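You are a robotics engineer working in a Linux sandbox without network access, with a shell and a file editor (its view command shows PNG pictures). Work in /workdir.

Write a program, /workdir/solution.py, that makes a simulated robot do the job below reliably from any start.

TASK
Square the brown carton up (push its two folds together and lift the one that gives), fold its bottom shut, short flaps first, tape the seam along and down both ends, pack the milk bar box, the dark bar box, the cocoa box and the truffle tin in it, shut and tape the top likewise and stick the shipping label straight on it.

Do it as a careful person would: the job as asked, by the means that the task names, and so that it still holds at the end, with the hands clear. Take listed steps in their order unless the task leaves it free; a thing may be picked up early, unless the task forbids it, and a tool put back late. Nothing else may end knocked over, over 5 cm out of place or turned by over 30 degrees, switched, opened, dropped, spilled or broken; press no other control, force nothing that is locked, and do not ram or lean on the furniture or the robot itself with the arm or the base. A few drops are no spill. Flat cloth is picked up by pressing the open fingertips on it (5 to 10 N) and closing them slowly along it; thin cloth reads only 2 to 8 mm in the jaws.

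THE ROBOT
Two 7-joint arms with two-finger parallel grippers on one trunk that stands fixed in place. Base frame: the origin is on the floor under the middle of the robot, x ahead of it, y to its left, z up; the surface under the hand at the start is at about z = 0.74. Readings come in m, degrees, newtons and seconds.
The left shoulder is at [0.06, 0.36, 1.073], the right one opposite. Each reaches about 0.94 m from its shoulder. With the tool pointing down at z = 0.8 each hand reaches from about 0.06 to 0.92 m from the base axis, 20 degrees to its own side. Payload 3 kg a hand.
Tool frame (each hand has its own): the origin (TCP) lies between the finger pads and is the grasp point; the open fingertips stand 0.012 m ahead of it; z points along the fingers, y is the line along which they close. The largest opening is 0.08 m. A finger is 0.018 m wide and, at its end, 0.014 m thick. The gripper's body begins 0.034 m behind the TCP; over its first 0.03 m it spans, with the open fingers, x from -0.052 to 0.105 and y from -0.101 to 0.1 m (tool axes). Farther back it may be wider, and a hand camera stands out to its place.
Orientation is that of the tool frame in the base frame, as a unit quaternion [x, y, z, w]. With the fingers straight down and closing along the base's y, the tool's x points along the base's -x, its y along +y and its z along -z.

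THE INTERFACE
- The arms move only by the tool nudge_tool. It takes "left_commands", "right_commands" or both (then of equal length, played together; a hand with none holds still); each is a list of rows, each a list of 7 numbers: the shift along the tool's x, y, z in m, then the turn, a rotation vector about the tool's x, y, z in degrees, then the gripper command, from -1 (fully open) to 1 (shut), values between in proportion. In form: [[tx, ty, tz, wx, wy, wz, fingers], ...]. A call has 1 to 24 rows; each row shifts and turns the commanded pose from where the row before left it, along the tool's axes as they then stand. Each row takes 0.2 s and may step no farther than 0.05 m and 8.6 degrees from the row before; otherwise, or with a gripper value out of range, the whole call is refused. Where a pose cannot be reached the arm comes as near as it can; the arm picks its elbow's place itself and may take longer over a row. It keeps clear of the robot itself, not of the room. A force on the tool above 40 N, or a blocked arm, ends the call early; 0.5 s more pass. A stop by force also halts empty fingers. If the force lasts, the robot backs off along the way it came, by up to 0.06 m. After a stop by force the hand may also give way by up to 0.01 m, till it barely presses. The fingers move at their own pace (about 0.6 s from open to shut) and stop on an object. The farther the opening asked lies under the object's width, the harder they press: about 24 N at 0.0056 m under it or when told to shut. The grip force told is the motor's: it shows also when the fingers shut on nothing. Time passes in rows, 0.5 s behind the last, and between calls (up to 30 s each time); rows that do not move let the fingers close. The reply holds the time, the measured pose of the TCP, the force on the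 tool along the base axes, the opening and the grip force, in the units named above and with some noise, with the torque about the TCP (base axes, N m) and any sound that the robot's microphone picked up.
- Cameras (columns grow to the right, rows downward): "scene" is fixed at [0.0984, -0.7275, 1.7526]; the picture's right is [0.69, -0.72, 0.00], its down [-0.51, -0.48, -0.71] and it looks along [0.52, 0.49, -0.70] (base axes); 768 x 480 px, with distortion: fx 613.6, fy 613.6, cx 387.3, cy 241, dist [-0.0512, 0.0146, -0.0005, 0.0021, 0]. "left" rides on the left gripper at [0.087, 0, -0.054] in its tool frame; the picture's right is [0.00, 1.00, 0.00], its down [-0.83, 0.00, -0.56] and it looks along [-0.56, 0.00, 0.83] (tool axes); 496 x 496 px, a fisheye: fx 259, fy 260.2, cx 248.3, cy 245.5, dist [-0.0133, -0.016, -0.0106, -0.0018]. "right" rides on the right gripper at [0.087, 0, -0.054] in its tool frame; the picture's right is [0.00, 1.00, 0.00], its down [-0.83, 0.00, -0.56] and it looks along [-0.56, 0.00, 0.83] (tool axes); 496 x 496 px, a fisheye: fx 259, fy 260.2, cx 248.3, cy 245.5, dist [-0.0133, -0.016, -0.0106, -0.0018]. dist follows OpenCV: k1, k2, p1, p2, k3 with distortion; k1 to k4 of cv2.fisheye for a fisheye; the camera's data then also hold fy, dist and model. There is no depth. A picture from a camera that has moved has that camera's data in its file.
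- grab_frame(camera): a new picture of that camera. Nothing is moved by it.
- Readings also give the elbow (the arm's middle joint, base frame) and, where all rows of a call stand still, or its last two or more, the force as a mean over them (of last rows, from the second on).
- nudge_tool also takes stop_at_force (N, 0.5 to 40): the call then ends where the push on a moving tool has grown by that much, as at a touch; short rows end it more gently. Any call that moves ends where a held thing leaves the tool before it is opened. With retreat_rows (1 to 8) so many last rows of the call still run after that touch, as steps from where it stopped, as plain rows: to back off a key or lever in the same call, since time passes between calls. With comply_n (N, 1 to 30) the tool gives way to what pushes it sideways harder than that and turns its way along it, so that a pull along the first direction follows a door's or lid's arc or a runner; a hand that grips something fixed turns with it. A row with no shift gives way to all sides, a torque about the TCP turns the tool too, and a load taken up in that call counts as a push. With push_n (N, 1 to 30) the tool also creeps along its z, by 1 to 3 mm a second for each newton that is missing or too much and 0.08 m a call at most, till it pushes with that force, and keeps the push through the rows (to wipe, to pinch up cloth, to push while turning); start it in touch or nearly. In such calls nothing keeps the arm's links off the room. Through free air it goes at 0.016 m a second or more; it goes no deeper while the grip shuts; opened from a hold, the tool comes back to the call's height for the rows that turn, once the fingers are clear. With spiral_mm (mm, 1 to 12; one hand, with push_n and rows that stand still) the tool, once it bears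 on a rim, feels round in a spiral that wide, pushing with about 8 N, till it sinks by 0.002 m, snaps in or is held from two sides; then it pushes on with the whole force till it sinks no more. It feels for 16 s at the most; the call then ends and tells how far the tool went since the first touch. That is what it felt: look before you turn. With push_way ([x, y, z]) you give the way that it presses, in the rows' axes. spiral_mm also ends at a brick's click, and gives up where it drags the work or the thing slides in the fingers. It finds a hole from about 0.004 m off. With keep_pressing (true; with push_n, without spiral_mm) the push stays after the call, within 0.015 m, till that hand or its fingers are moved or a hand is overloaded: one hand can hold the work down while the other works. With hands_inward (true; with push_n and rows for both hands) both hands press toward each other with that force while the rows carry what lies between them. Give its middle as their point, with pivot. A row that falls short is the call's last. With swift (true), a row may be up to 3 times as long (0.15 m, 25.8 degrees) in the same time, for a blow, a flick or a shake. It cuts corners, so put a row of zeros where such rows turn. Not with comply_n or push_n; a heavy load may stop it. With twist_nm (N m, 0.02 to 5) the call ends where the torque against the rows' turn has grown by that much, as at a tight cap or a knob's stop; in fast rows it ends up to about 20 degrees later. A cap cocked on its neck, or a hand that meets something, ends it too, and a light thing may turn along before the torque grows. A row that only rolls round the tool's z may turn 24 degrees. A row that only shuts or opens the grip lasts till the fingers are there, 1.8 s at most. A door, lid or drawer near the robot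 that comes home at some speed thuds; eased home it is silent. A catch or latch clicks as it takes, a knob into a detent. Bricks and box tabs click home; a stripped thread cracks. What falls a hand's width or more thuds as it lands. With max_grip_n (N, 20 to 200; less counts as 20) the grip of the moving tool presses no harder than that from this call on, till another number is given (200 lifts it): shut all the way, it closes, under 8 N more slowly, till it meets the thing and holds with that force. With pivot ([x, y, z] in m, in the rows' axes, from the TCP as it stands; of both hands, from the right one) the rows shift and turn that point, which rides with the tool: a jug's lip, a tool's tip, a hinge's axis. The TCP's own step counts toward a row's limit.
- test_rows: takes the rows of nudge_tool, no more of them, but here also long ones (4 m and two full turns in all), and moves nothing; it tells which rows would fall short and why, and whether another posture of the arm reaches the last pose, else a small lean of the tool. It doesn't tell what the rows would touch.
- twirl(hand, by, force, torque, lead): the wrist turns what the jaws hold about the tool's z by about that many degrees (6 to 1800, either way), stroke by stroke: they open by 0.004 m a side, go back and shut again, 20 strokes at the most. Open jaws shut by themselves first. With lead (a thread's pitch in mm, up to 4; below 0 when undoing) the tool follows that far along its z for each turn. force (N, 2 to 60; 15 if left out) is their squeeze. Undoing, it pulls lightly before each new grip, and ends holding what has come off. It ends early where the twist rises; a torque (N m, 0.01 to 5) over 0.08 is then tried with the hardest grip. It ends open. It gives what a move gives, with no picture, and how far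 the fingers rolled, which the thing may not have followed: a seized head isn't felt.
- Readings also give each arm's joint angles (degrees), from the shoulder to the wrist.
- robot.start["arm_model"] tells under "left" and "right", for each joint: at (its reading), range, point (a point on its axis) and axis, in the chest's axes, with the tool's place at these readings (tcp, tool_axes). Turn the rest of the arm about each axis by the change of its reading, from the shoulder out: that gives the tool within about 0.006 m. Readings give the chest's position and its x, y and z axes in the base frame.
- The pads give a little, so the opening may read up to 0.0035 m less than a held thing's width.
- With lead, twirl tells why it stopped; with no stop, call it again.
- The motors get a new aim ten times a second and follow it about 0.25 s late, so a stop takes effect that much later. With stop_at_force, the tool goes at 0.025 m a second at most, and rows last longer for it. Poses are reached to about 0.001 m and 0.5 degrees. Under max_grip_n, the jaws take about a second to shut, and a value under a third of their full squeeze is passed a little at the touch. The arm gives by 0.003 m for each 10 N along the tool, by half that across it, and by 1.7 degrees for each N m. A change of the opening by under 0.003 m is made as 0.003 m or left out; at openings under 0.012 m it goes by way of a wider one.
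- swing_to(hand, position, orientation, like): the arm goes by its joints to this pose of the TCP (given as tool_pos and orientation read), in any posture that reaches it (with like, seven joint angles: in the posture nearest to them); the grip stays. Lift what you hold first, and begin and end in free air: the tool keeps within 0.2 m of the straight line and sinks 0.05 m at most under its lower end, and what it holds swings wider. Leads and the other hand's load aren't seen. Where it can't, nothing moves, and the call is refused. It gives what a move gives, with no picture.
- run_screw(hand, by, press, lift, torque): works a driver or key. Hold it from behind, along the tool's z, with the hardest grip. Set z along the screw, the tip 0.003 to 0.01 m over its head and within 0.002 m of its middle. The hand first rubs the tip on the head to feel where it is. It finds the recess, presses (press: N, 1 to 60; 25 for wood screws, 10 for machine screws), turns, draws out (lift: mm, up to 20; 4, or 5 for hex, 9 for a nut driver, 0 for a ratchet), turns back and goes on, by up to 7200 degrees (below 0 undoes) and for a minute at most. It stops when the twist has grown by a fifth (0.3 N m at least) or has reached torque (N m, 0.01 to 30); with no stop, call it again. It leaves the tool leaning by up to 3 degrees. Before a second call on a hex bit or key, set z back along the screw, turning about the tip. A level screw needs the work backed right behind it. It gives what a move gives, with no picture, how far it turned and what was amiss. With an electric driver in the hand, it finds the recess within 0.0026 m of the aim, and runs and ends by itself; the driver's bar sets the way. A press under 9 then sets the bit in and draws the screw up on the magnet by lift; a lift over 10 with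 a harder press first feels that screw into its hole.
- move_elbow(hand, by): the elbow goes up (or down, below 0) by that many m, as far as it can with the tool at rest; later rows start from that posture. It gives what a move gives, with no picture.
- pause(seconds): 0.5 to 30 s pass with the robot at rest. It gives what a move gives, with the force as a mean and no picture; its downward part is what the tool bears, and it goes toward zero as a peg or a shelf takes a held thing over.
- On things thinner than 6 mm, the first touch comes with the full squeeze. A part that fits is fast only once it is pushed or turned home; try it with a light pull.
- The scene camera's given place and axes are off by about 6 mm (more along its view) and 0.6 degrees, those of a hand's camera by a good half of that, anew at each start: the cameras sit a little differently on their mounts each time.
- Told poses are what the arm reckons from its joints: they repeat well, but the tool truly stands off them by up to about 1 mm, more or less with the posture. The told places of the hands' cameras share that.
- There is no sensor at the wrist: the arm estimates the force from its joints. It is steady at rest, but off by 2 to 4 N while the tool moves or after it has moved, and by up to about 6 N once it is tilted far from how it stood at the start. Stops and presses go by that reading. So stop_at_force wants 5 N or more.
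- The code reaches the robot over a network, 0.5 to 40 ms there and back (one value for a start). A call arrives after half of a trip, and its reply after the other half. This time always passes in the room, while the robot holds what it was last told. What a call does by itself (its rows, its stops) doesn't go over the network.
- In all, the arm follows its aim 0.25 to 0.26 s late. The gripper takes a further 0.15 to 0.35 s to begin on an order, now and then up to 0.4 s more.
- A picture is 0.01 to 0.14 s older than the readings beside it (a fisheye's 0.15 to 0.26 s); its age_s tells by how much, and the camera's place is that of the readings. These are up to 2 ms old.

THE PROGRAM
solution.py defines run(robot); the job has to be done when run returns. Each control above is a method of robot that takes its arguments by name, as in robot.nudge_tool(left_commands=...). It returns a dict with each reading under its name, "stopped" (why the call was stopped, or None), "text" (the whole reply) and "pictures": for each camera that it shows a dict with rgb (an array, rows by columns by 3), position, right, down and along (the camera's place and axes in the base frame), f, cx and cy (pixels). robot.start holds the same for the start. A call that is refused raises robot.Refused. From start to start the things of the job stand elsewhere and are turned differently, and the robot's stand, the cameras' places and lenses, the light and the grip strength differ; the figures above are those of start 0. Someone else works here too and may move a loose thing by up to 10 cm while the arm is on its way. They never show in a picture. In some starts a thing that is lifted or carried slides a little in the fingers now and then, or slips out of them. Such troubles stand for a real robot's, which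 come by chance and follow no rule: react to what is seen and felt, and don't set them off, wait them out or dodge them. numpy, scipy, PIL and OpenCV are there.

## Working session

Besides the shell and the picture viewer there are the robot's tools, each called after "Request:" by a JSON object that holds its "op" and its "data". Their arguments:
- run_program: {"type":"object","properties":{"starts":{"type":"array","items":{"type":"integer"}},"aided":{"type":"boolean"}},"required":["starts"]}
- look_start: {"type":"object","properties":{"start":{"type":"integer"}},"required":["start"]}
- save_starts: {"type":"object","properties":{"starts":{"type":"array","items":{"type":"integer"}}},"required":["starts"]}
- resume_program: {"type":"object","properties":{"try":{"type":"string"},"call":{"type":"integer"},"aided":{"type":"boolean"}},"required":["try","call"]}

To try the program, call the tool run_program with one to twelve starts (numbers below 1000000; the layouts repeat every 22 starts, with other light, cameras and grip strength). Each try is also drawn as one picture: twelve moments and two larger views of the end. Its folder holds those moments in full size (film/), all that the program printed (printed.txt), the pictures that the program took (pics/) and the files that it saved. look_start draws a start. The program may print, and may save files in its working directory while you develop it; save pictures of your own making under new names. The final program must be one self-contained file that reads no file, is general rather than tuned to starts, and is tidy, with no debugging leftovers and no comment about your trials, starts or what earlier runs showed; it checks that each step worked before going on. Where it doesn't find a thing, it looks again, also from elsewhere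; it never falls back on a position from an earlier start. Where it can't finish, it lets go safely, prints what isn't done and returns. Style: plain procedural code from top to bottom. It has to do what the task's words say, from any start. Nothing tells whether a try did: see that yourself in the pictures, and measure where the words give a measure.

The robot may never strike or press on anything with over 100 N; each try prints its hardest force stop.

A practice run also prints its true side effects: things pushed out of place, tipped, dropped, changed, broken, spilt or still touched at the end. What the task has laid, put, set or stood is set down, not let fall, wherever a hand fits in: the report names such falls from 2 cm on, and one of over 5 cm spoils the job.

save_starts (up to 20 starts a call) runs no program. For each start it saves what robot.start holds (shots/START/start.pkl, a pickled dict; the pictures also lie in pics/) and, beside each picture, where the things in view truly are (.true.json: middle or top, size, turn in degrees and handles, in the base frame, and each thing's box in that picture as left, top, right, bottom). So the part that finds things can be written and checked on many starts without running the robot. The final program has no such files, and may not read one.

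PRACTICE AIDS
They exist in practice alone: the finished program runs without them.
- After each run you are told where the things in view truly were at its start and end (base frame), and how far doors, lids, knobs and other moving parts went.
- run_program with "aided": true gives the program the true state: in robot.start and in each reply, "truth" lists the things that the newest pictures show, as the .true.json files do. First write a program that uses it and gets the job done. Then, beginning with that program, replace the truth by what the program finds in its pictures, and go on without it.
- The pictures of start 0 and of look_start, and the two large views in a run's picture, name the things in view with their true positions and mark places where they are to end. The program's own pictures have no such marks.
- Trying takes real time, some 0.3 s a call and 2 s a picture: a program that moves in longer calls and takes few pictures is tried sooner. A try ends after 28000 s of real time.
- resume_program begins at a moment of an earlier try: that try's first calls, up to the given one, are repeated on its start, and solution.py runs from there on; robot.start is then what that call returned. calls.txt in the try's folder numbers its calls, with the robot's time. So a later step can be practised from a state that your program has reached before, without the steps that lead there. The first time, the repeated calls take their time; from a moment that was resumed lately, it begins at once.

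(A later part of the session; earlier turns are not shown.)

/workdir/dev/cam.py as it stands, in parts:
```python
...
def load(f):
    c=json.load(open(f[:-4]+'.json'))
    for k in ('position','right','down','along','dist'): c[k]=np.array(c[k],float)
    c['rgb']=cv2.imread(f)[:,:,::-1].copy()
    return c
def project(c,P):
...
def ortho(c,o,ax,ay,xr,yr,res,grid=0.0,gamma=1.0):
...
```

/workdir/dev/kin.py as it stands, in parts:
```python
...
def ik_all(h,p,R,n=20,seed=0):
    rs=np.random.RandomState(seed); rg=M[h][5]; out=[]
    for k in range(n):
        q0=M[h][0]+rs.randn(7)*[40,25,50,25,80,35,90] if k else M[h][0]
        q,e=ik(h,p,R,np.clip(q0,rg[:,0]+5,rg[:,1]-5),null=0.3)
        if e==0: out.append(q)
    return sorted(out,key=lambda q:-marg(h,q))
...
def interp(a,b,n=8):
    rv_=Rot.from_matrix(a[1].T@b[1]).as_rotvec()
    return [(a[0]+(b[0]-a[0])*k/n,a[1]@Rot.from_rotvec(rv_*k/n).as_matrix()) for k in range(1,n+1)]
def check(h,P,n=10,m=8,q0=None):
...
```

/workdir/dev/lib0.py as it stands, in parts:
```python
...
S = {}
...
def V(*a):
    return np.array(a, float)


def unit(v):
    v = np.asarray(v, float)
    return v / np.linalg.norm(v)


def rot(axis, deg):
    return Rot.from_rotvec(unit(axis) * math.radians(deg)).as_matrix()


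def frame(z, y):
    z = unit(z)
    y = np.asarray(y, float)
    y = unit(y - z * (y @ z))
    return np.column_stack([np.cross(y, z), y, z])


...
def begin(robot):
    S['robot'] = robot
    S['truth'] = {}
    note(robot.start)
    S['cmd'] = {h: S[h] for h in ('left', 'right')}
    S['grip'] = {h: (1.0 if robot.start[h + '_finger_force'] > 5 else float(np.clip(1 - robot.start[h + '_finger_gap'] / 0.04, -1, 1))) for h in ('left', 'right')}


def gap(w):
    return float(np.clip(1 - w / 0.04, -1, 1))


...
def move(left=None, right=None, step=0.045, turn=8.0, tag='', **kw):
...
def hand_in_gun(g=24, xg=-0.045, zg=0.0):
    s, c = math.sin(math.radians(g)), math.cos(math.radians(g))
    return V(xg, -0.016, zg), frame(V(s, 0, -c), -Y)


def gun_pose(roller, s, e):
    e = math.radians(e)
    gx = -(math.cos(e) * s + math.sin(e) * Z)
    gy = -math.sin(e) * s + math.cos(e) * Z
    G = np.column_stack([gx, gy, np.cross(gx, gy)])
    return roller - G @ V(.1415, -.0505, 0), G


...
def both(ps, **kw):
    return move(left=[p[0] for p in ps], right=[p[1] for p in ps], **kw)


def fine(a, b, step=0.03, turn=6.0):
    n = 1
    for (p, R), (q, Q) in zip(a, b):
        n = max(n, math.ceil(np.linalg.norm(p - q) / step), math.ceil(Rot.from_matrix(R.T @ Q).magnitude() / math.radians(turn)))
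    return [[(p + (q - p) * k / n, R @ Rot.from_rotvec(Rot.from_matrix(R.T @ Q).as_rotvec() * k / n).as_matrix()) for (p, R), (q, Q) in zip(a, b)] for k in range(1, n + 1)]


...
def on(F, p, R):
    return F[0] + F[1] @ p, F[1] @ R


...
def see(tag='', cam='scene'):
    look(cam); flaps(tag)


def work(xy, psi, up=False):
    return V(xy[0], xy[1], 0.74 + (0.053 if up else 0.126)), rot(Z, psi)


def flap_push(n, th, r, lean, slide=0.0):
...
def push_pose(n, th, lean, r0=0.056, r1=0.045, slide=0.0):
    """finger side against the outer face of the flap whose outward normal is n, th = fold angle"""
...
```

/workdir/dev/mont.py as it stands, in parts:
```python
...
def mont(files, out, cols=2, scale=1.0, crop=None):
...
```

Request:
{"op": "resume_program", "data": {"try": "022_start11", "call": 68, "aided": true}}

```text
start 11: the program ran to its end; ended at 114 s after 10 calls; force stops 1, the hardest at 46 N; side effects: pk carton back bottom is still touched; pk carton front bottom is still touched; picture: runs/024_start11/film.png
truly, at the start (base frame, m): brown carton middle [0.724, -0.2, 0.742], turned -84.0 degrees; milk bar box middle [0.609, 0.029, 0.758], turned 110.0 degrees; brown carton inside top [0.679, -0.204, 0.818], turned -84.0 degrees; dark bar box middle [0.73, 0.03, 0.758], turned 166.0 degrees; cocoa box middle [0.711, 0.191, 0.758], turned 106.0 degrees; truffle tin middle [0.608, 0.157, 0.758], turned -12.0 degrees; shipping label middle [0.909, 0.049, 0.815], turned -90.0 degrees; brown carton back bottom flap middle [0.65, -0.358, 0.751], turned to 0.0 degrees (shut 90.0, open 0.0); brown carton back wall middle [0.739, -0.349, 0.751], turned to 178.0 degrees (shut 90.0, open 0.0); brown carton front bottom flap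 middle [0.635, -0.208, 0.742], turned to 0.0 degrees (shut 90.0, open 0.0); brown carton left bottom flap middle [0.636, -0.173, 0.748], turned to 0.0 degrees (shut 90.0, open 0.0); brown carton left wall middle [0.72, -0.165, 0.748], turned to 2.0 degrees (shut 90.0, open 0.0); brown carton back top flap middle [0.827, -0.34, 0.751], turned to 0.0 degrees (shut 90.0, open 0.0); brown carton front top flap middle [0.812, -0.191, 0.742], turned to 0.0 degrees (shut 90.0, open 0.0); brown carton left top flap middle [0.805, -0.156, 0.748], turned to 0.0 degrees (shut 90.0, open 0.0); red tape gun middle [0.819, -0.595, 0.769], turned -14.0 degrees
truly, at the end (base frame, m): brown carton middle [0.629, -0.273, 0.866], turned -20.0 degrees; milk bar box middle [0.609, 0.029, 0.758], turned 110.0 degrees; dark bar box middle [0.73, 0.03, 0.758], turned 166.0 degrees; cocoa box middle [0.711, 0.191, 0.758], turned 106.0 degrees; truffle tin middle [0.608, 0.157, 0.758], turned -12.0 degrees; shipping label middle [0.909, 0.049, 0.815], turned -90.0 degrees; brown carton front bottom flap middle [0.631, -0.269, 0.955], turned to 5.5 degrees (shut 90.0, open 0.0); brown carton back bottom flap middle [0.681, -0.133, 0.955], turned to 6.4 degrees (shut 90.0, open 0.0); brown carton back wall middle [0.682, -0.129, 0.866], turned to 90.3 degrees (shut 90.0, open 0.0); brown carton right bottom flap middle [0.728, -0.227, 0.928], turned to 67.7 degrees (shut 90.0, open 0.0); brown carton left bottom flap middle [0.583, -0.174, 0.93], turned to 64.0 degrees (shut 90.0, open 0.0); brown carton right wall middle [0.761, -0.239, 0.866], turned to 89.7 degrees (shut 90.0, open 0.0); brown carton left wall middle [0.551, -0.163, 0.866], turned to 89.7 degrees (shut 90.0, open 0.0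); brown carton front top flap middle [0.629, -0.274, 0.778], turned to -1.0 degrees (shut 90.0, open 0.0); brown carton right top flap middle [0.76, -0.239, 0.782], turned to 0.9 degrees (shut 90.0, open 0.0); brown carton left top flap middle [0.55, -0.162, 0.782], turned to -0.3 degrees (shut 90.0, open 0.0)
truly, parts that move: brown carton back bottom flap turns from 90 (shut) to 0 (open) degrees: 0 at the start, -29.2 to 6.5 on the way, 6.4 at the end; brown carton back wall turns from 90 (shut) to 0 (open) degrees: 178 at the start, 90.2 to 178 on the way, 90.3 at the end; brown carton front bottom flap turns from 90 (shut) to 0 (open) degrees: 0 at the start, -29 to 5.9 on the way, 5.5 at the end; brown carton left bottom flap turns from 90 (shut) to 0 (open) degrees: 0 at the start, 0 to 64 on the way, 64 at the end; brown carton left wall turns from 90 (shut) to 0 (open) degrees: 2 at the start, 2 to 89.7 on the way, 89.7 at the end; brown carton back top flap turns from 90 (shut) to 0 (open) degrees: 0 at the start, 0 to 2.1 on the way, 2 at the end; brown carton front top flap turns from 90 (shut) to 0 (open) degrees: 0 at the start, -2.3 to 0 on the way, -1 at the end; brown carton left top flap turns from 90 (shut) to 0 (open) degrees: 0 at the start, -0.3 to 0 on the way, -0.3 at the end
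over t=107 |l 0.702 -0.073 1.017 F[-1, -1, 0] g60.2 |r 0.607 -0.337 1.015 F[2, 0, 1] g60.2
down t=108 |l 0.703 -0.073 0.982 F[0, 0, 0] g60.2 |r 0.607 -0.337 0.981 F[2, 0, 0] g60.2
 KB=-29 KT=1 KW=91 FB=-29 FT=-0 LB=64 LW=89 RB=68 RW=89 ([0.628, -0.278, 0.866], -20.0, 90) F [0, 0, 0] [2, 0, 0] g 60.2 60.2
0 KB=2 KT=2 KW=91 FB=-2 FT=-2 LB=64 LW=89 RB=68 RW=89 ([0.629, -0.274, 0.866], -20.0, 90) F [1, 0, 1] [-1, -2, 15] g 60.2 60.5
15 KB=6 KT=2 KW=90 FB=6 FT=-0 LB=64 LW=90 RB=68 RW=90 ([0.629, -0.275, 0.866], -20.0, 90) F [5, 16, 1] [-5, -17, 2] g 60.2 60.2
None t=114 |l 0.690 -0.126 0.982 F[0, 2, 1] g60.2 |r 0.633 -0.282 0.977 F[-1, -3, 1] g60.2
    >> stops so far: 1, the hardest at 46 N
    >> stopped in row 4 (left hand): the force on the tool passed its limit at 46 N (the readings are from after the stop); the commanded pose is now the measured one
30 KB=6 KT=2 KW=90 FB=6 FT=-1 LB=64 LW=90 RB=68 RW=90 ([0.629, -0.273, 0.866], -20.0, 90) F [0, 2, 1] [-1, -3, 1] g 60.2 60.2
```

```bash
cd /workdir/dev
cat > e20.py <<'E'

def run(robot):
    begin(robot)
    F = work(V(0.655, -0.205), -20)
    S['grip'] = {'left': -1, 'right': gap(0.06)}
    ln = lambda t: np.interp(t, [5, 70], [0, 30])
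    long = lambda n, th: on(F, *push_pose(n, th, ln(th), r0=0.058, r1=0.03))
    up = lambda ps, z: [(p + Z * z, R) for p, R in ps]
    hold = lambda w: on(F, V(0, 0.05, w + 0.012), frame(-Z, X))
    both([up([S['cmd']['left'], S['cmd']['right']], 0.02)], tag=None)
    mid = [on(F, *flap_push(unit(V(-1, 1, 0)), -45, 0.062, 20)), on(F, *flap_push(unit(V(1, -1, 0)), -45, 0.062, 10))]
    P = [hold(0.14), up([long(-Y, -45)], 0.035)[0]]
    both(fine([S['cmd']['left'], S['cmd']['right']], up(mid, 0.07)) + fine(up(mid, 0.07), P), tag='over')
    both([[hold(0.09), long(-Y, -45)]], step=0.02, tag='down')
    move(left=[hold(0.044)], step=0.01, tag='hold'); see(); see('', 'left')
    t0 = -45
    for t1 in (0, 20, 45, 70, 90):
        r = move(right=[long(-Y, t) for t in np.linspace(t0, t1, int((t1 - t0) / 5) + 1)], tag=None); see(t1)
        if r['stopped']: return
        t0 = t1
    p, R = S['cmd']['right']
    move(right=[(p - Z * 0.002, R)], tag='press')
    S['grip']['left'] = gap(0.06)
    move(left=[hold(0.14), up([long(Y, -45)], 0.035)[0], long(Y, -45)], step=0.03, tag='round'); see()
    t0 = -45
    for t1 in (0, 20, 45, 90):
        r = move(left=[long(Y, t) for t in np.linspace(t0, t1, int((t1 - t0) / 5) + 1)], tag=None); see(t1)
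        if r['stopped']: return
        t0 = t1
    robot.pause(seconds=2)
    both([[long(Y, t), long(-Y, t)] for t in np.linspace(90, 20, 8)] + [up([long(Y, 20), long(-Y, 20)], 0.05)], tag=None); see('back'); see('', 'right')
E
cat lib0.py e20.py > ../solution.py
```

```text
(no output)
```

Request:
{"op": "resume_program", "data": {"try": "022_start11", "call": 68, "aided": true}}

```text
start 11: the program ran to its end; ended at 135 s after 31 calls; force stops 0; side effects: none; picture: runs/025_start11/film.png
truly, at the start (base frame, m): brown carton middle [0.724, -0.2, 0.742], turned -84.0 degrees; milk bar box middle [0.609, 0.029, 0.758], turned 110.0 degrees; brown carton inside top [0.679, -0.204, 0.818], turned -84.0 degrees; dark bar box middle [0.73, 0.03, 0.758], turned 166.0 degrees; cocoa box middle [0.711, 0.191, 0.758], turned 106.0 degrees; truffle tin middle [0.608, 0.157, 0.758], turned -12.0 degrees; shipping label middle [0.909, 0.049, 0.815], turned -90.0 degrees; brown carton back bottom flap middle [0.65, -0.358, 0.751], turned to 0.0 degrees (shut 90.0, open 0.0); brown carton back wall middle [0.739, -0.349, 0.751], turned to 178.0 degrees (shut 90.0, open 0.0); brown carton front bottom flap middle [0.635, -0.208, 0.742], turned to 0.0 degrees (shut 90.0, open 0.0); brown carton left bottom flap middle [0.636, -0.173, 0.748], turned to 0.0 degrees (shut 90.0, open 0.0); brown carton left wall middle [0.72, -0.165, 0.748], turned to 2.0 degrees (shut 90.0, open 0.0); brown carton back top flap middle [0.827, -0.34, 0.751], turned to 0.0 degrees (shut 90.0, open 0.0); brown carton front top flap middle [0.812, -0.191, 0.742], turned to 0.0 degrees (shut 90.0, open 0.0); brown carton left top flap middle [0.805, -0.156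, 0.748], turned to 0.0 degrees (shut 90.0, open 0.0); red tape gun middle [0.819, -0.595, 0.769], turned -14.0 degrees
truly, at the end (base frame, m): brown carton middle [0.622, -0.278, 0.866], turned -20.0 degrees; milk bar box middle [0.609, 0.029, 0.758], turned 110.0 degrees; dark bar box middle [0.73, 0.03, 0.758], turned 166.0 degrees; cocoa box middle [0.711, 0.191, 0.758], turned 106.0 degrees; shipping label middle [0.909, 0.049, 0.815], turned -90.0 degrees; brown carton back bottom flap middle [0.671, -0.16, 0.945], turned to 44.2 degrees (shut 90.0, open 0.0); brown carton front bottom flap middle [0.632, -0.25, 0.941], turned to 51.3 degrees (shut 90.0, open 0.0); brown carton right bottom flap middle [0.721, -0.231, 0.914], turned to 88.4 degrees (shut 90.0, open 0.0); brown carton left bottom flap middle [0.582, -0.182, 0.914], turned to 88.6 degrees (shut 90.0, open 0.0); brown carton back wall middle [0.68, -0.135, 0.866], turned to 92.1 degrees (shut 90.0, open 0.0); brown carton right wall middle [0.756, -0.245, 0.866], turned to 87.9 degrees (shut 90.0, open 0.0); brown carton back top flap middle [0.68, -0.136, 0.778], turned to 1.2 degrees (shut 90.0, open 0.0); brown carton front top flap middle [0.623, -0.277, 0.778], turned to 1.9 degrees (shut 90.0, open 0.0); brown carton right top flap middle [0.756, -0.245, 0.782], turned to 0.9 degrees (shut 90.0, open 0.0); label feeder middle [0.935, 0.049, 0.777], turned -90.0 degrees
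truly, parts that move: brown carton back bottom flap turns from 90 (shut) to 0 (open) degrees: 0 at the start, -29.2 to 82.2 on the way, 44.2 at the end; brown carton back wall turns from 90 (shut) to 0 (open) degrees: 178 at the start, 91.2 to 178 on the way, 92.1 at the end; brown carton front bottom flap turns from 90 (shut) to 0 (open) degrees: 0 at the start, -29 to 88.7 on the way, 51.3 at the end; brown carton left bottom flap turns from 90 (shut) to 0 (open) degrees: 0 at the start, 0 to 93.4 on the way, 88.6 at the end; brown carton left wall turns from 90 (shut) to 0 (open) degrees: 2 at the start, 2 to 88.8 on the way, 87.9 at the end; brown carton back top flap turns from 90 (shut) to 0 (open) degrees: 0 at the start, 0 to 4.6 on the way, 1.2 at the end; brown carton front top flap turns from 90 (shut) to 0 (open) degrees: 0 at the start, -0.2 to 6.1 on the way, 1.9 at the end; brown carton left top flap turns from 90 (shut) to 0 (open) degrees: 0 at the start, -0.3 to 0 on the way, -0.3 at the end
 0.607 -0.337 1.021 F[2, 0, 0] g60.2
    >> left hand out of reach, approached as far as the arm can: row 17 (row 17: the arm is stretched; short by 0.008 m and 2.0 degrees)
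down t=109 |l 0.671 -0.157 0.969 F[1, -2, 1] g80.0 |r 0.607 -0.336 0.987 F[2, -1, 0] g60.2
hold t=110 |l 0.672 -0.157 0.923 F[0, -2, 2] g79.7 |r 0.607 -0.336 0.987 F[2, -1, 0] g60.2
 KB=-29 KT=1 KW=92 FB=-29 LB=93 LW=88 RB=93 RT=1 RW=88 ([0.627, -0.277, 0.866], -19.0, 90) F [0, -2, 2] [2, -1, 0] g 79.7 60.2
 KB=-29 KT=1 KW=92 FB=-29 LB=93 LW=88 RB=93 RT=1 RW=88 ([0.627, -0.277, 0.866], -19.0, 90) F [0, -2, 2] [2, -1, 0] g 79.7 60.2
0 KB=-29 KT=1 KW=92 FB=0 LB=93 LT=-0 LW=88 RB=93 RT=1 RW=88 ([0.627, -0.276, 0.866], -19.0, 90) F [0, 0, 2] [-2, -5, 3] g 80.0 60.2
20 KB=-29 KT=2 KW=92 FB=20 LB=93 LT=-0 LW=88 RB=93 RT=1 RW=88 ([0.626, -0.275, 0.867], -19.0, 90) F [0, 0, 2] [-1, -3, 0] g 80.0 60.2
45 KB=-29 KT=5 KW=93 FB=40 LB=93 LW=87 RB=93 RT=1 RW=87 ([0.625, -0.269, 0.866], -20.0, 90) F [0, 1, 4] [-2, -3, 4] g 80.0 60.2
70 KB=-29 KT=3 KW=93 FB=63 FT=2 LB=93 LW=87 RB=93 RW=87 ([0.625, -0.271, 0.866], -20.0, 90) F [0, -2, 3] [-1, 2, 11] g 80.0 60.2
90 KB=-29 KT=0 KW=93 FB=83 FT=5 LB=93 LW=87 RB=93 RW=87 ([0.623, -0.275, 0.866], -20.0, 90) F [-2, -3, 2] [1, 4, 10] g 80.0 60.2
press t=120 |l 0.671 -0.158 0.924 F[-2, -3, 2] g80.0 |r 0.642 -0.241 0.936 F[1, 3, 9] g60.2
round t=121 |l 0.671 -0.156 0.970 F[0, -1, -1] g60.2 |r 0.641 -0.242 0.936 F[-1, 1, 8] g60.2
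    >> left hand out of reach, approached as far as the arm can: row 3 (row 3: the arm is stretched; short by 0.024 m and 0.0 degrees)
 KB=-29 KT=0 KW=93 FB=87 FT=5 LB=90 LW=87 RB=89 RT=1 RW=87 ([0.623, -0.276, 0.866], -20.0, 90) F [0, -1, -1] [-1, 1, 8] g 60.2 60.2
0 KB=-2 KT=0 KW=93 FB=88 FT=6 LB=90 LW=87 RB=90 RT=1 RW=87 ([0.623, -0.277, 0.866], -20.0, 90) F [1, 2, 1] [-1, -1, 8] g 60.2 60.2
20 KB=18 KT=0 KW=93 FB=89 FT=5 LB=90 LW=87 RB=90 RT=1 RW=87 ([0.623, -0.277, 0.866], -20.0, 90) F [0, 2, 2] [-2, -2, 7] g 60.2 60.2
45 KB=41 KT=0 KW=92 FB=89 FT=6 LB=90 LW=88 RB=90 RT=1 RW=88 ([0.622, -0.278, 0.866], -20.0, 90) F [-1, 4, 2] [-3, -4, 6] g 59.8 60.2
90 KB=81 KT=3 KW=92 FB=88 FT=4 LB=90 LW=88 RB=90 RT=1 RW=88 ([0.623, -0.274, 0.866], -20.0, 90) F [-4, -1, 9] [1, 1, 6] g 59.8 60.2
back KB=44 KT=1 KW=92 FB=51 FT=2 LB=89 LW=88 RB=88 RT=1 RW=88 ([0.622, -0.278, 0.866], -20.0, 90) F [0, 0, -1] [1, 1, -1] g 60.2 60.2
 KB=44 KT=1 KW=92 FB=51 FT=2 LB=89 RB=88 RT=1 RW=88 ([0.622, -0.278, 0.866], -20.0, 90) F [0, 0, -1] [1, 1, -1] g 60.2 60.2
```

```bash
cd /workdir/dev; cat e9.py e10.py; cat k2.py; tail -3 ../runs/025_start11/calls.txt; ls ../runs/012_start11/pics ../runs/013_start11/pics
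```

```text
def run(robot):
    begin(robot)
    look('right')
    T = S['truth']['red tape gun']
    print(T)
    o, G = V(*T['centre']), rot(Z, T['yaw'])
    print(G[:, 0])
    if G[0, 0] < 0: G = rot(Z, 180) @ G
    hp, hR = hand_in_gun()
    H = lambda o, G: (o + G @ hp, G @ hR)
    p, R = H(o, G)
    swing('right', p + Z * 0.12, R, like=[-20, 50, 5, 95, -20, 30, -170])
    move(right=[(p - R[:, 2] * 0.06, R, gap(0.06)), (p, R)], step=0.02, tag='down')
    grip('right', 1)
    move(right=[(p + Z * 0.15, R)], step=0.02, tag='lift')
    FT('right')
    look('scene', 'right'); print(S['truth']['red tape gun'])
    s = rot(Z, 170) @ X
    a = V(0.80, -0.34, 0.753 + 0.012)
    move(right=[H(*gun_pose(a + Z * 0.1, s, 70))], tag='upright')
    FT('right')
    c = V(*S['truth']['brown carton']['centre'])
    RL = frame(-Z, X)
    move(left=[(V(0.72, -0.15, 0.85), RL)], tag=None)
    move(left=[(V(0.72, -0.15, 0.775), RL)], tag=None)
    move(left=[(V(0.72, -0.15, 0.75), RL)], stop_at_force=8, tag='press')
    look('scene', 'left', 'right'); print(S['truth']['red tape gun'])

def run(robot):
    begin(robot)
    hp, hR = hand_in_gun()
    H = lambda o, G: (o + G @ hp, G @ hR)
    s = rot(Z, 170) @ X
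    a = V(0.78, -0.36, 0.753 + 0.012)
    p, R = cam_pose(V(0.72, -0.36, 0.79), V(0.1, -1, -0.5), 0.2, X)
    print(p, R)
    move(left=[(V(0.66, -0.1, 0.95), R), (p, R)], right=[H(*gun_pose(a + Z * 0.02, s, 80))], tag='obs')
    look('left')
    robot.pause(seconds=0.5)
    move(right=[H(*gun_pose(a - Z * 0.02, s, 80))], stop_at_force=5, tag='touch')
    FT('right')
    look('left')
    z = S['right'][0][2] - H(*gun_pose(a, s, 80))[0][2]
    print('dz', z)
    a = a + Z * (z - 0.0015)
    for d in (0, 0.005, 0.01, 0.02, 0.04, 0.07, 0.1):
        move(right=[H(*gun_pose(a + s * d, s, 80))], step=0.005, tag=None)
        FT('right', 'd=%.3f' % d)
        if d in (0.02, 0.1): look('left')
    for e in (100, 120, 135, 145, 155):
        move(right=[H(*gun_pose(a + s * d, s, e))], turn=3, tag=None)
        FT('right', 'e=%d' % e)
        look('left')
from lib0 import *
from kin import *
for h in ('right','left'):
 for psi in ((0,15,30,45) if h=='right' else (0,-20)):
  for sg in (1,-1):
    G=rot(Z,psi); c=V(.68,-.27,.855)
    p=c-G[:,0]*.112; R=frame(G[:,0],sg*Z)
    Q=rot(G[:,1],90)
    P=[(p-G[:,0]*.05,R),(p,R),(V(.62,-.27,.97),rot(G[:,1],45)@R),(V(.70,-.27,1.0),Q@R)]
    print(h,psi,sg,check(h,P))
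97 134.9 s nudge_tool
98 134.9 s grab_frame
99 134.9 s grab_frame
../runs/012_start11/pics:
000_left.json
000_left.png
000_right.json
000_right.png
000_scene.json
000_scene.png
001_right.json
001_right.png
007_scene.json
007_scene.png
008_right.json
008_right.png
014_scene.json
014_scene.png
015_left.json
015_left.png
016_right.json
016_right.png

../runs/013_start11/pics:
013_left.json
013_left.png
017_left.json
017_left.png
022_left.json
022_left.png
027_left.json
027_left.png
030_left.json
030_left.png
032_left.json
032_left.png
034_left.json
034_left.png
036_left.json
036_left.png
038_left.json
038_left.png
```

View /workdir/runs/025_start11/film.png

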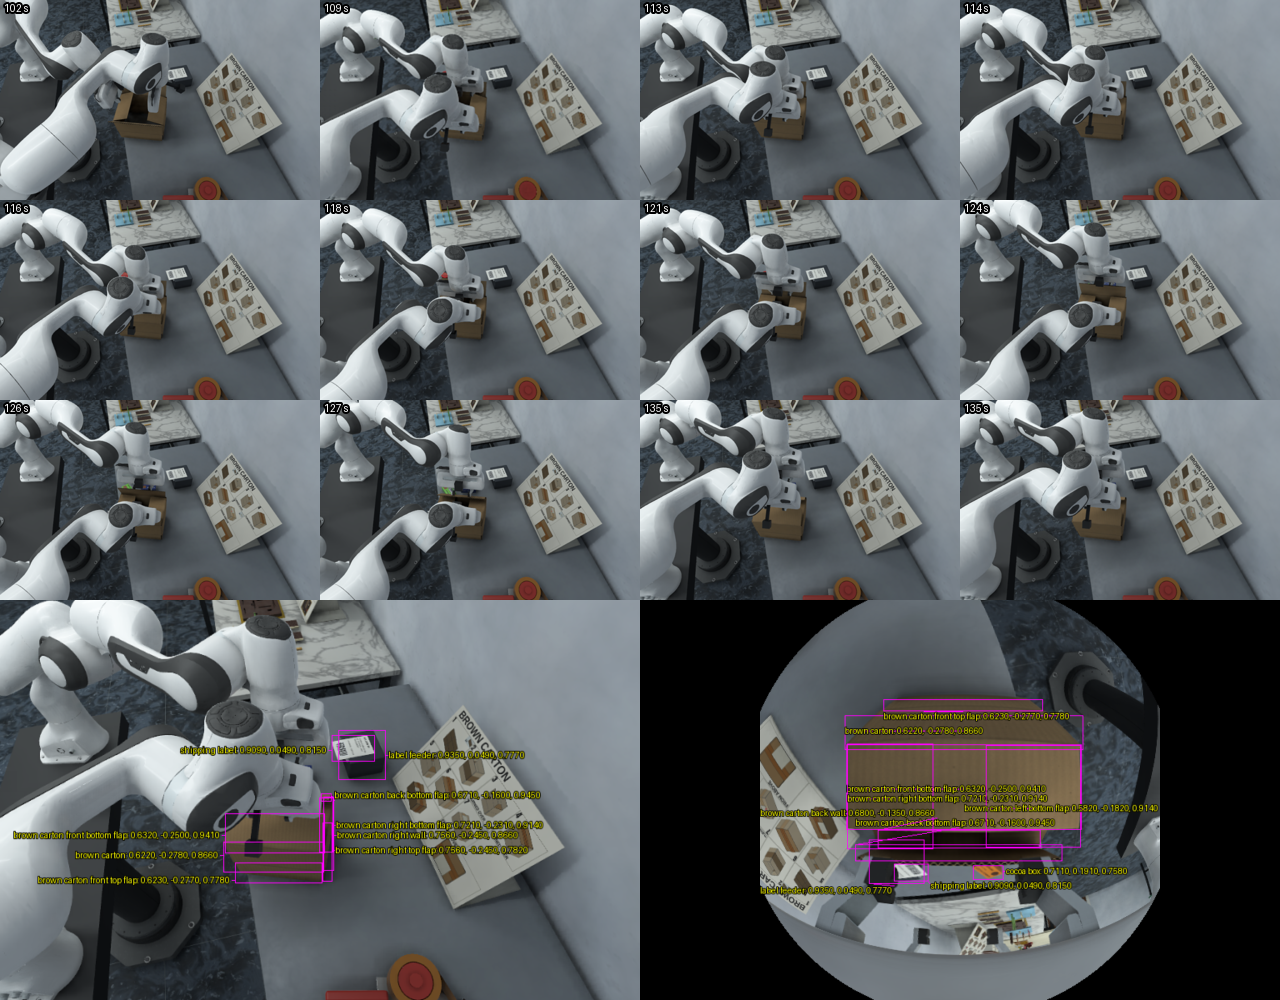

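```bash
cd /workdir/dev; cat mont.py; python3 - <<'E'
import cam, cv2, numpy as np, json, glob
c=cam.load('/workdir/runs/013_start11/pics/017_left.png')
from lib0 import *
s = rot(Z, 170) @ X
a = V(0.78, -0.36, 0.753 + 0.012)
o,G=gun_pose(a,s,80)
im=cam.ortho(c,a,-s,Z,(-0.13,0.09),(-0.03,0.20),0.0003,grid=0.02,gamma=0.7)
c2=cam.load('/workdir/runs/013_start11/pics/034_left.png')
im2=cam.ortho(c2,a+s*0.1,-s,Z,(-0.09,0.13),(-0.03,0.20),0.0003,grid=0.02,gamma=0.7)
cv2.imwrite('/workdir/pics/m.png',np.hstack([im,im2]))
E
```

```text
import sys, cv2, numpy as np
def mont(files, out, cols=2, scale=1.0, crop=None):
    ims=[]
    for f in files:
        im=cv2.imread(f) if isinstance(f,str) else f
        if crop: im=im[crop[1]:crop[3],crop[0]:crop[2]]
        im=cv2.resize(im,None,fx=scale,fy=scale,interpolation=cv2.INTER_CUBIC if scale>1 else cv2.INTER_AREA)
        if isinstance(f,str): cv2.putText(im,f.split('/')[-1][:-4],(5,16),cv2.FONT_HERSHEY_SIMPLEX,0.5,(0,255,255),1)
        ims.append(im)
    H=max(i.shape[0] for i in ims); W=max(i.shape[1] for i in ims)
    rows=(len(ims)+cols-1)//cols
    m=np.zeros((rows*H,cols*W,3),np.uint8)
    for k,im in enumerate(ims):
        m[(k//cols)*H:(k//cols)*H+im.shape[0],(k%cols)*W:(k%cols)*W+im.shape[1]]=im
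    cv2.imwrite(out,m)
if __name__=='__main__':
    mont(sys.argv[3:], '/workdir/pics/m.png', int(sys.argv[1]), float(sys.argv[2]))
```

View /workdir/pics/m.png

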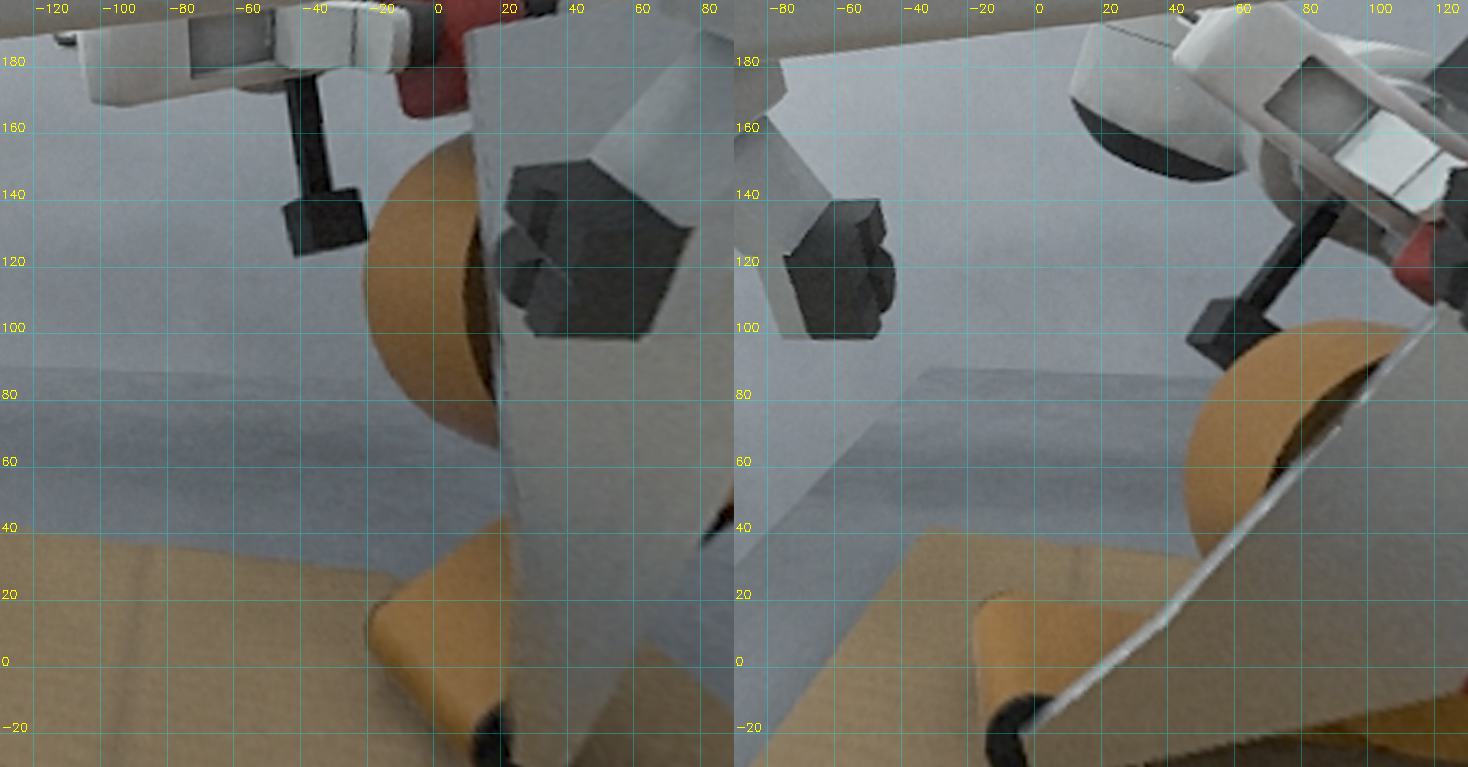

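```bash
cd /workdir/dev; ls ../runs/00[3-5]*/pics/*.png | head -40; python3 - <<'E'
import cam, cv2, numpy as np, json, glob
from lib0 import *
o=V(.819,-.595,.769); G=rot(Z,-14)
ims=[]
for f in sorted(glob.glob('/workdir/runs/00[35]_start11/pics/*right.png')):
    c=cam.load(f)
    uv=cam.project(c,o+G@V(.1,-.02,0))
    d=np.linalg.norm(c['position']-o-G@V(.1,-.02,0))
    print(f,uv,d,c['position'])
E
```

```text
../runs/003_start11/pics/000_left.png
../runs/003_start11/pics/000_right.png
../runs/003_start11/pics/000_scene.png
../runs/003_start11/pics/002_right.png
../runs/003_start11/pics/004_right.png
../runs/003_start11/pics/006_right.png
../runs/003_start11/pics/010_right.png
../runs/003_start11/pics/014_left.png
../runs/003_start11/pics/015_right.png
../runs/003_start11/pics/016_scene.png
../runs/003_start11/pics/018_left.png
../runs/003_start11/pics/020_left.png
../runs/003_start11/pics/023_left.png
../runs/003_start11/pics/024_scene.png
../runs/003_start11/pics/026_left.png
../runs/003_start11/pics/027_right.png
../runs/003_start11/pics/029_left.png
../runs/003_start11/pics/032_left.png
../runs/003_start11/pics/034_left.png
../runs/003_start11/pics/035_scene.png
../runs/004_start6/pics/000_left.png
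../runs/004_start6/pics/000_right.png
../runs/004_start6/pics/000_scene.png
../runs/004_start6/pics/002_right.png
../runs/004_start6/pics/004_right.png
../runs/004_start6/pics/007_right.png
../runs/004_start6/pics/009_right.png
../runs/004_start6/pics/012_right.png
../runs/004_start6/pics/014_right.png
../runs/004_start6/pics/017_right.png
../runs/004_start6/pics/021_right.png
../runs/005_start11/pics/000_left.png
../runs/005_start11/pics/000_right.png
../runs/005_start11/pics/000_scene.png
../runs/005_start11/pics/003_left.png
../runs/005_start11/pics/006_left.png
../runs/005_start11/pics/009_left.png
../runs/005_start11/pics/011_left.png
../runs/005_start11/pics/014_left.png
../runs/005_start11/pics/016_left.png
/workdir/runs/003_start11/pics/000_right.png [109.476  337.8158] 0.5759892583955551 [ 0.4936 -0.3485  1.0396]
/workdir/runs/003_start11/pics/002_right.png [219.7265 328.0667] 0.35043492480845495 [ 0.6379 -0.5838  0.9814]
/workdir/runs/003_start11/pics/004_right.png [218.2847 380.4512] 0.30997654107658007 [ 0.637  -0.5826  0.9023]
/workdir/runs/003_start11/pics/006_right.png [211.7324 444.5549] 0.2835119948241519 [ 0.6381 -0.5841  0.8222]
/workdir/runs/003_start11/pics/010_right.png [219.7557 334.0907] 0.3450667434241395 [ 0.6381 -0.5831  0.9725]
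/workdir/runs/003_start11/pics/015_right.png [-1000. -1000.] 0.6113566228803021 [ 0.4985 -0.3347  1.1023]
/workdir/runs/003_start11/pics/027_right.png [-1000. -1000.] 0.6107942220858691 [ 0.4986 -0.3346  1.1013]
/workdir/runs/005_start11/pics/000_right.png [109.476  337.8158] 0.5759892583955551 [ 0.4936 -0.3485  1.0396]
```

```bash
cd /workdir/dev; ls ../runs/004_start6/pics/*.true.json 2>/dev/null; python3 - <<'E'
import cam, cv2, numpy as np, json, glob
from lib0 import *
T=[t for t in json.load(open('/workdir/shots/6/pics/000_scene.true.json'))['things'] if 'gun' in t['name']]
print(T)
T=T[0]
o=V(*T['centre']); G=rot(Z,T['yaw'])
ims=[]
for f in sorted(glob.glob('/workdir/runs/004_start6/pics/*right.png')):
    c=cam.load(f)
    uv=cam.project(c,o+G@V(.1,-.02,0))
    d=np.linalg.norm(c['position']-o-G@V(.1,-.02,0))
    print(f,uv,d,G.T@(c['position']-o))
    if d<0.3: ims.append(cam.ortho(c,o+Z*0.024,G[:,0],G[:,1],(-0.04,0.18),(-0.09,0.08),0.0004,grid=0.02,gamma=0.7))
import mont
mont.mont(ims[:6],'/workdir/pics/m.png',3)
E
```

```text
[{'name': 'red tape gun', 'centre': [0.76, -0.475, 0.769], 'size': [0.307, 0.125, 0.058], 'yaw': 3.0, 'tilt': 0, 'foot_top_z': [0.74, 0.798], 'handles': [[0.668, -0.496, 0.769]], 'box': [469, 181, 555, 217]}]
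/workdir/runs/004_start6/pics/000_right.png [ 96.9167 301.4083] 0.49551106989076793 [-0.194   0.269   0.2749]
/workdir/runs/004_start6/pics/002_right.png [202.1432 374.84  ] 0.2928490470638882 [-0.0586  0.0389  0.239 ]
/workdir/runs/004_start6/pics/004_right.png [169.2324 336.214 ] 0.27701766726460864 [-0.0351  0.0062  0.2404]
/workdir/runs/004_start6/pics/007_right.png [224.7286 289.0743] 0.2579353022730043 [-0.0231 -0.0151  0.2266]
/workdir/runs/004_start6/pics/009_right.png [269.9301 151.9539] 0.20653136154144272 [0.0465 0.0207 0.1953]
/workdir/runs/004_start6/pics/012_right.png [258.6087 184.3434] 0.21758021585936335 [ 0.033  -0.0804  0.198 ]
/workdir/runs/004_start6/pics/014_right.png [ 60.525  228.1331] 0.20827015038908528 [-0.0389  0.0005  0.1538]
/workdir/runs/004_start6/pics/017_right.png [101.3793 235.8707] 0.18725780406359538 [-0.0078 -0.1467  0.086 ]
/workdir/runs/004_start6/pics/021_right.png [379.2649 255.4618] 0.20701567242280106 [0.0071 0.1319 0.1056]
```

View /workdir/pics/m.png

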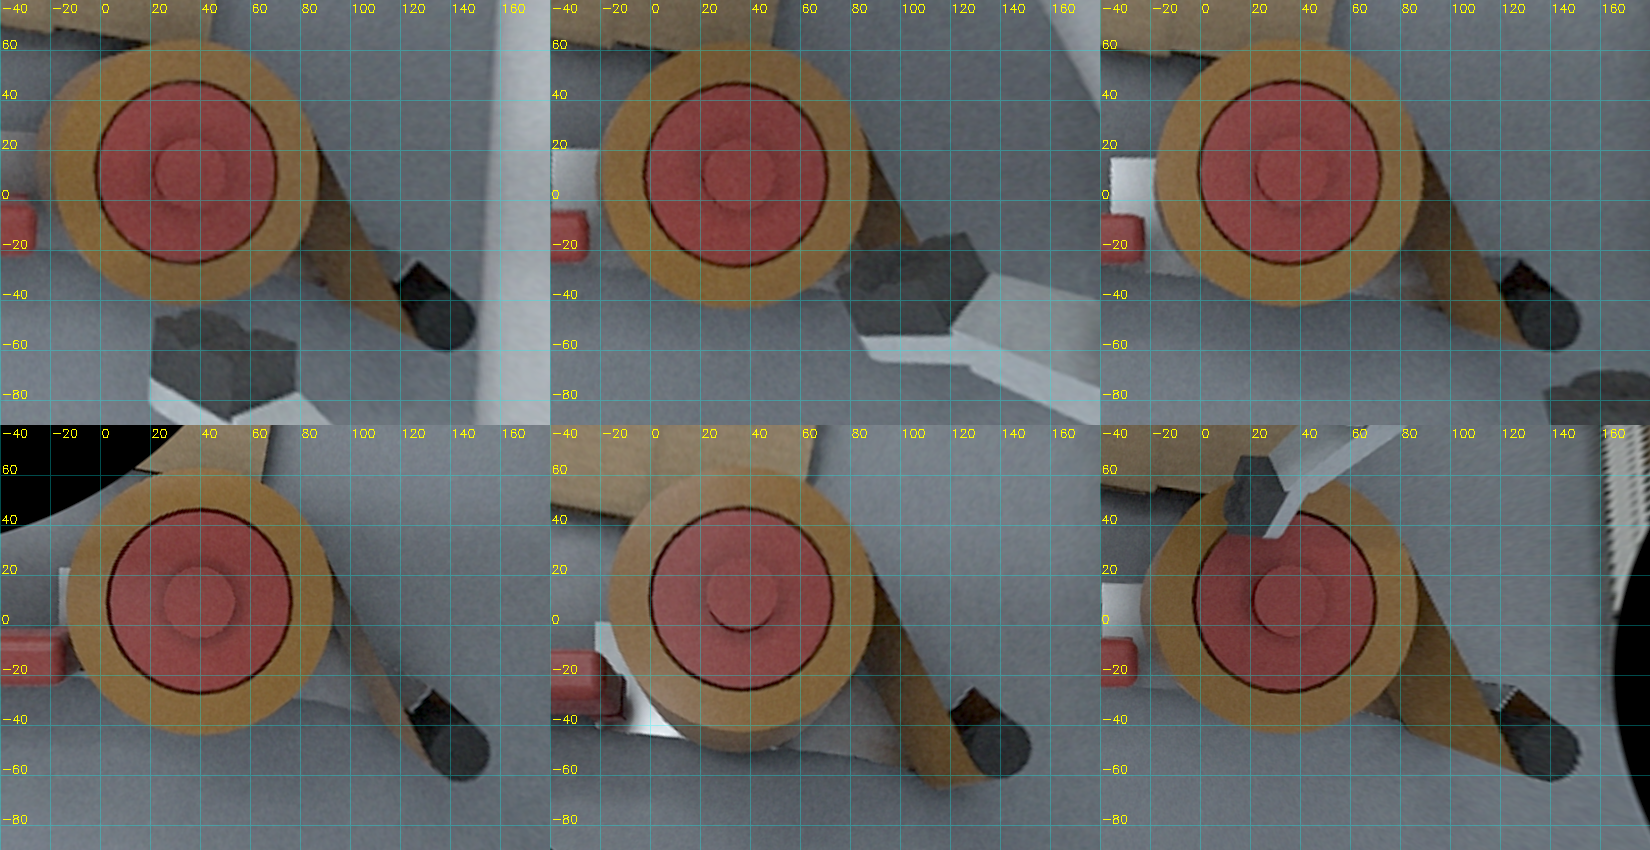

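```bash
cd /workdir/dev; cat >> lib0.py <<'E'


def tape_point(d, press=0.0):
    """roller centre (u, w) at arc position d from the far top edge; d < 0 on the far wall"""
    r = 0.012 - press
    U, W, q = 0.1136, 0.0528, 0.012 * math.pi / 2
    if d < 0:
        return V(U + r, 0, W + d)
    if d < q:
        return V(U + r * math.cos(d / 0.012), 0, W + r * math.sin(d / 0.012))
    d -= q
    if d < 2 * U:
        return V(U - d, 0, W + r)
    d -= 2 * U
    if d < q:
        return V(-U - r * math.sin(d / 0.012), 0, W + r * math.cos(d / 0.012))
    return V(-U - r, 0, W - (d - q))


def tape_hand(F, d, e, press=0.0, g=24):
    hp, hR = hand_in_gun(g)
    o, G = gun_pose(F[0] + F[1] @ tape_point(d, press), -F[1][:, 0], e)
    return o + G @ hp, G @ hR
E
cat > k4.py <<'E'
from lib0 import *
import kin
for xy,psi in (((0.655,-0.205),-20),((0.655,-0.205),0),((0.645,-0.205),-35)):
  for up in (False,True):
    F=work(xy,psi,up)
    P=[tape_hand(F,d,e) for d,e in ((-0.05,88),(0,88),(0.1,75),(0.245,30),(0.315,30),(0.315,65))]
    path=[P[0]]
    for a,b in zip(P,P[1:]): path+=kin.interp(a,b,6)
    seen=[]
    for q in kin.ik_all('right',*P[0],n=14):
        if any(np.abs(q-s).max()<30 for s in seen): continue
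        seen.append(q)
        print(xy,psi,up,kin.check('right',P,q0=q,m=6))
    if not seen: print(xy,psi,up,'none')
E
python3 k4.py
```

```text
(0.655, -0.205) -20 False w0.001 m3 j13 [-1, 31, -2, 91, 78, 64, -117] [-31, -28, 47, 155, 116, 58, -154]
(0.655, -0.205) -20 False w0.001 m3 j13 [-24, 33, 27, 91, 64, 54, -114] [-31, -28, 47, 155, 116, 58, -154]
(0.655, -0.205) -20 False w0.001 m3 j23 [-50, 51, 65, 95, 30, 38, -99] [-31, -28, 47, 155, 116, 58, -154]
(0.655, -0.205) -20 False w0.081 m3 j23 [-58, 77, 84, 95, -19, 36, -69] [-84, 57, 98, 164, -2, -18, -89]
(0.655, -0.205) -20 True w0.019 m3 j24 [-2, 37, 0, 91, 80, 62, -123] [-54, -25, 71, 156, 125, 65, -164]
(0.655, -0.205) -20 True w0.019 m3 j15 [-26, 40, 31, 92, 63, 50, -120] [-54, -25, 71, 156, 125, 65, -164]
(0.655, -0.205) -20 True w0.107 m3 j31 [-48, 56, 61, 95, 31, 35, -105] [-93, 20, 111, 151, 119, 31, -186]
(0.655, -0.205) -20 True w0.074 m3 j40 [-57, 82, 80, 96, -21, 33, -74] [-74, 76, 91, 162, 28, -27, -130]
(0.655, -0.205) 0 False w0.015 m3 j31 [-3, 44, 2, 69, 66, 81, -113] [68, -37, -63, 153, 60, 39, -149]
(0.655, -0.205) 0 False w0.015 m3 j43 [-30, 53, 47, 72, 33, 66, -103] [68, -37, -63, 153, 60, 39, -149]
(0.655, -0.205) 0 False w0.015 m3 j32 [-43, 75, 79, 73, -6, 61, -85] [-104, 50, 110, 155, 41, 28, -137]
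(0.655, -0.205) 0 True w0.014 m3 j40 [-3, 49, 3, 70, 66, 78, -119] [-81, -27, 79, 151, 98, 90, -170]
(0.655, -0.205) 0 True w0.014 m3 j17 [-28, 57, 43, 73, 35, 64, -109] [-81, -27, 79, 151, 98, 90, -170]
(0.655, -0.205) 0 True w0.014 m3 j15 [-42, 78, 75, 74, -6, 58, -90] [-94, 55, 95, 156, 39, 21, -145]
(0.645, -0.205) -35 False w0.029 m3 j46 [2, 21, -6, 105, 89, 52, -120] [-41, -45, 70, 153, 138, 50, -140]
(0.645, -0.205) -35 False w0.029 m3 j40 [-28, 23, 29, 106, 79, 42, -119] [-41, -45, 70, 153, 138, 50, -140]
(0.645, -0.205) -35 False w0.066 m3 j40 [36, 28, -47, 106, 101, 65, -119] [-39, -40, 68, 152, 138, 47, -144]
(0.645, -0.205) -35 False w0.132 m3 j47 [-63, 52, 76, 111, 27, 16, -93] [-75, 38, 102, 161, 6, -30, -71]
(0.645, -0.205) -35 False w0.132 m3 j42 [-68, 77, 84, 110, -40, 19, -47] [-75, 38, 102, 161, 5, -30, -71]
(0.645, -0.205) -35 True w0.086 m3 j33 [-17, 28, 17, 106, 88, 44, -129] [-51, -36, 83, 153, 149, 52, -156]
(0.645, -0.205) -35 True w0.168 m3 j75 [-61, 60, 73, 112, 25, 12, -99] [-66, 46, 85, 159, -5, -30, -76]
```

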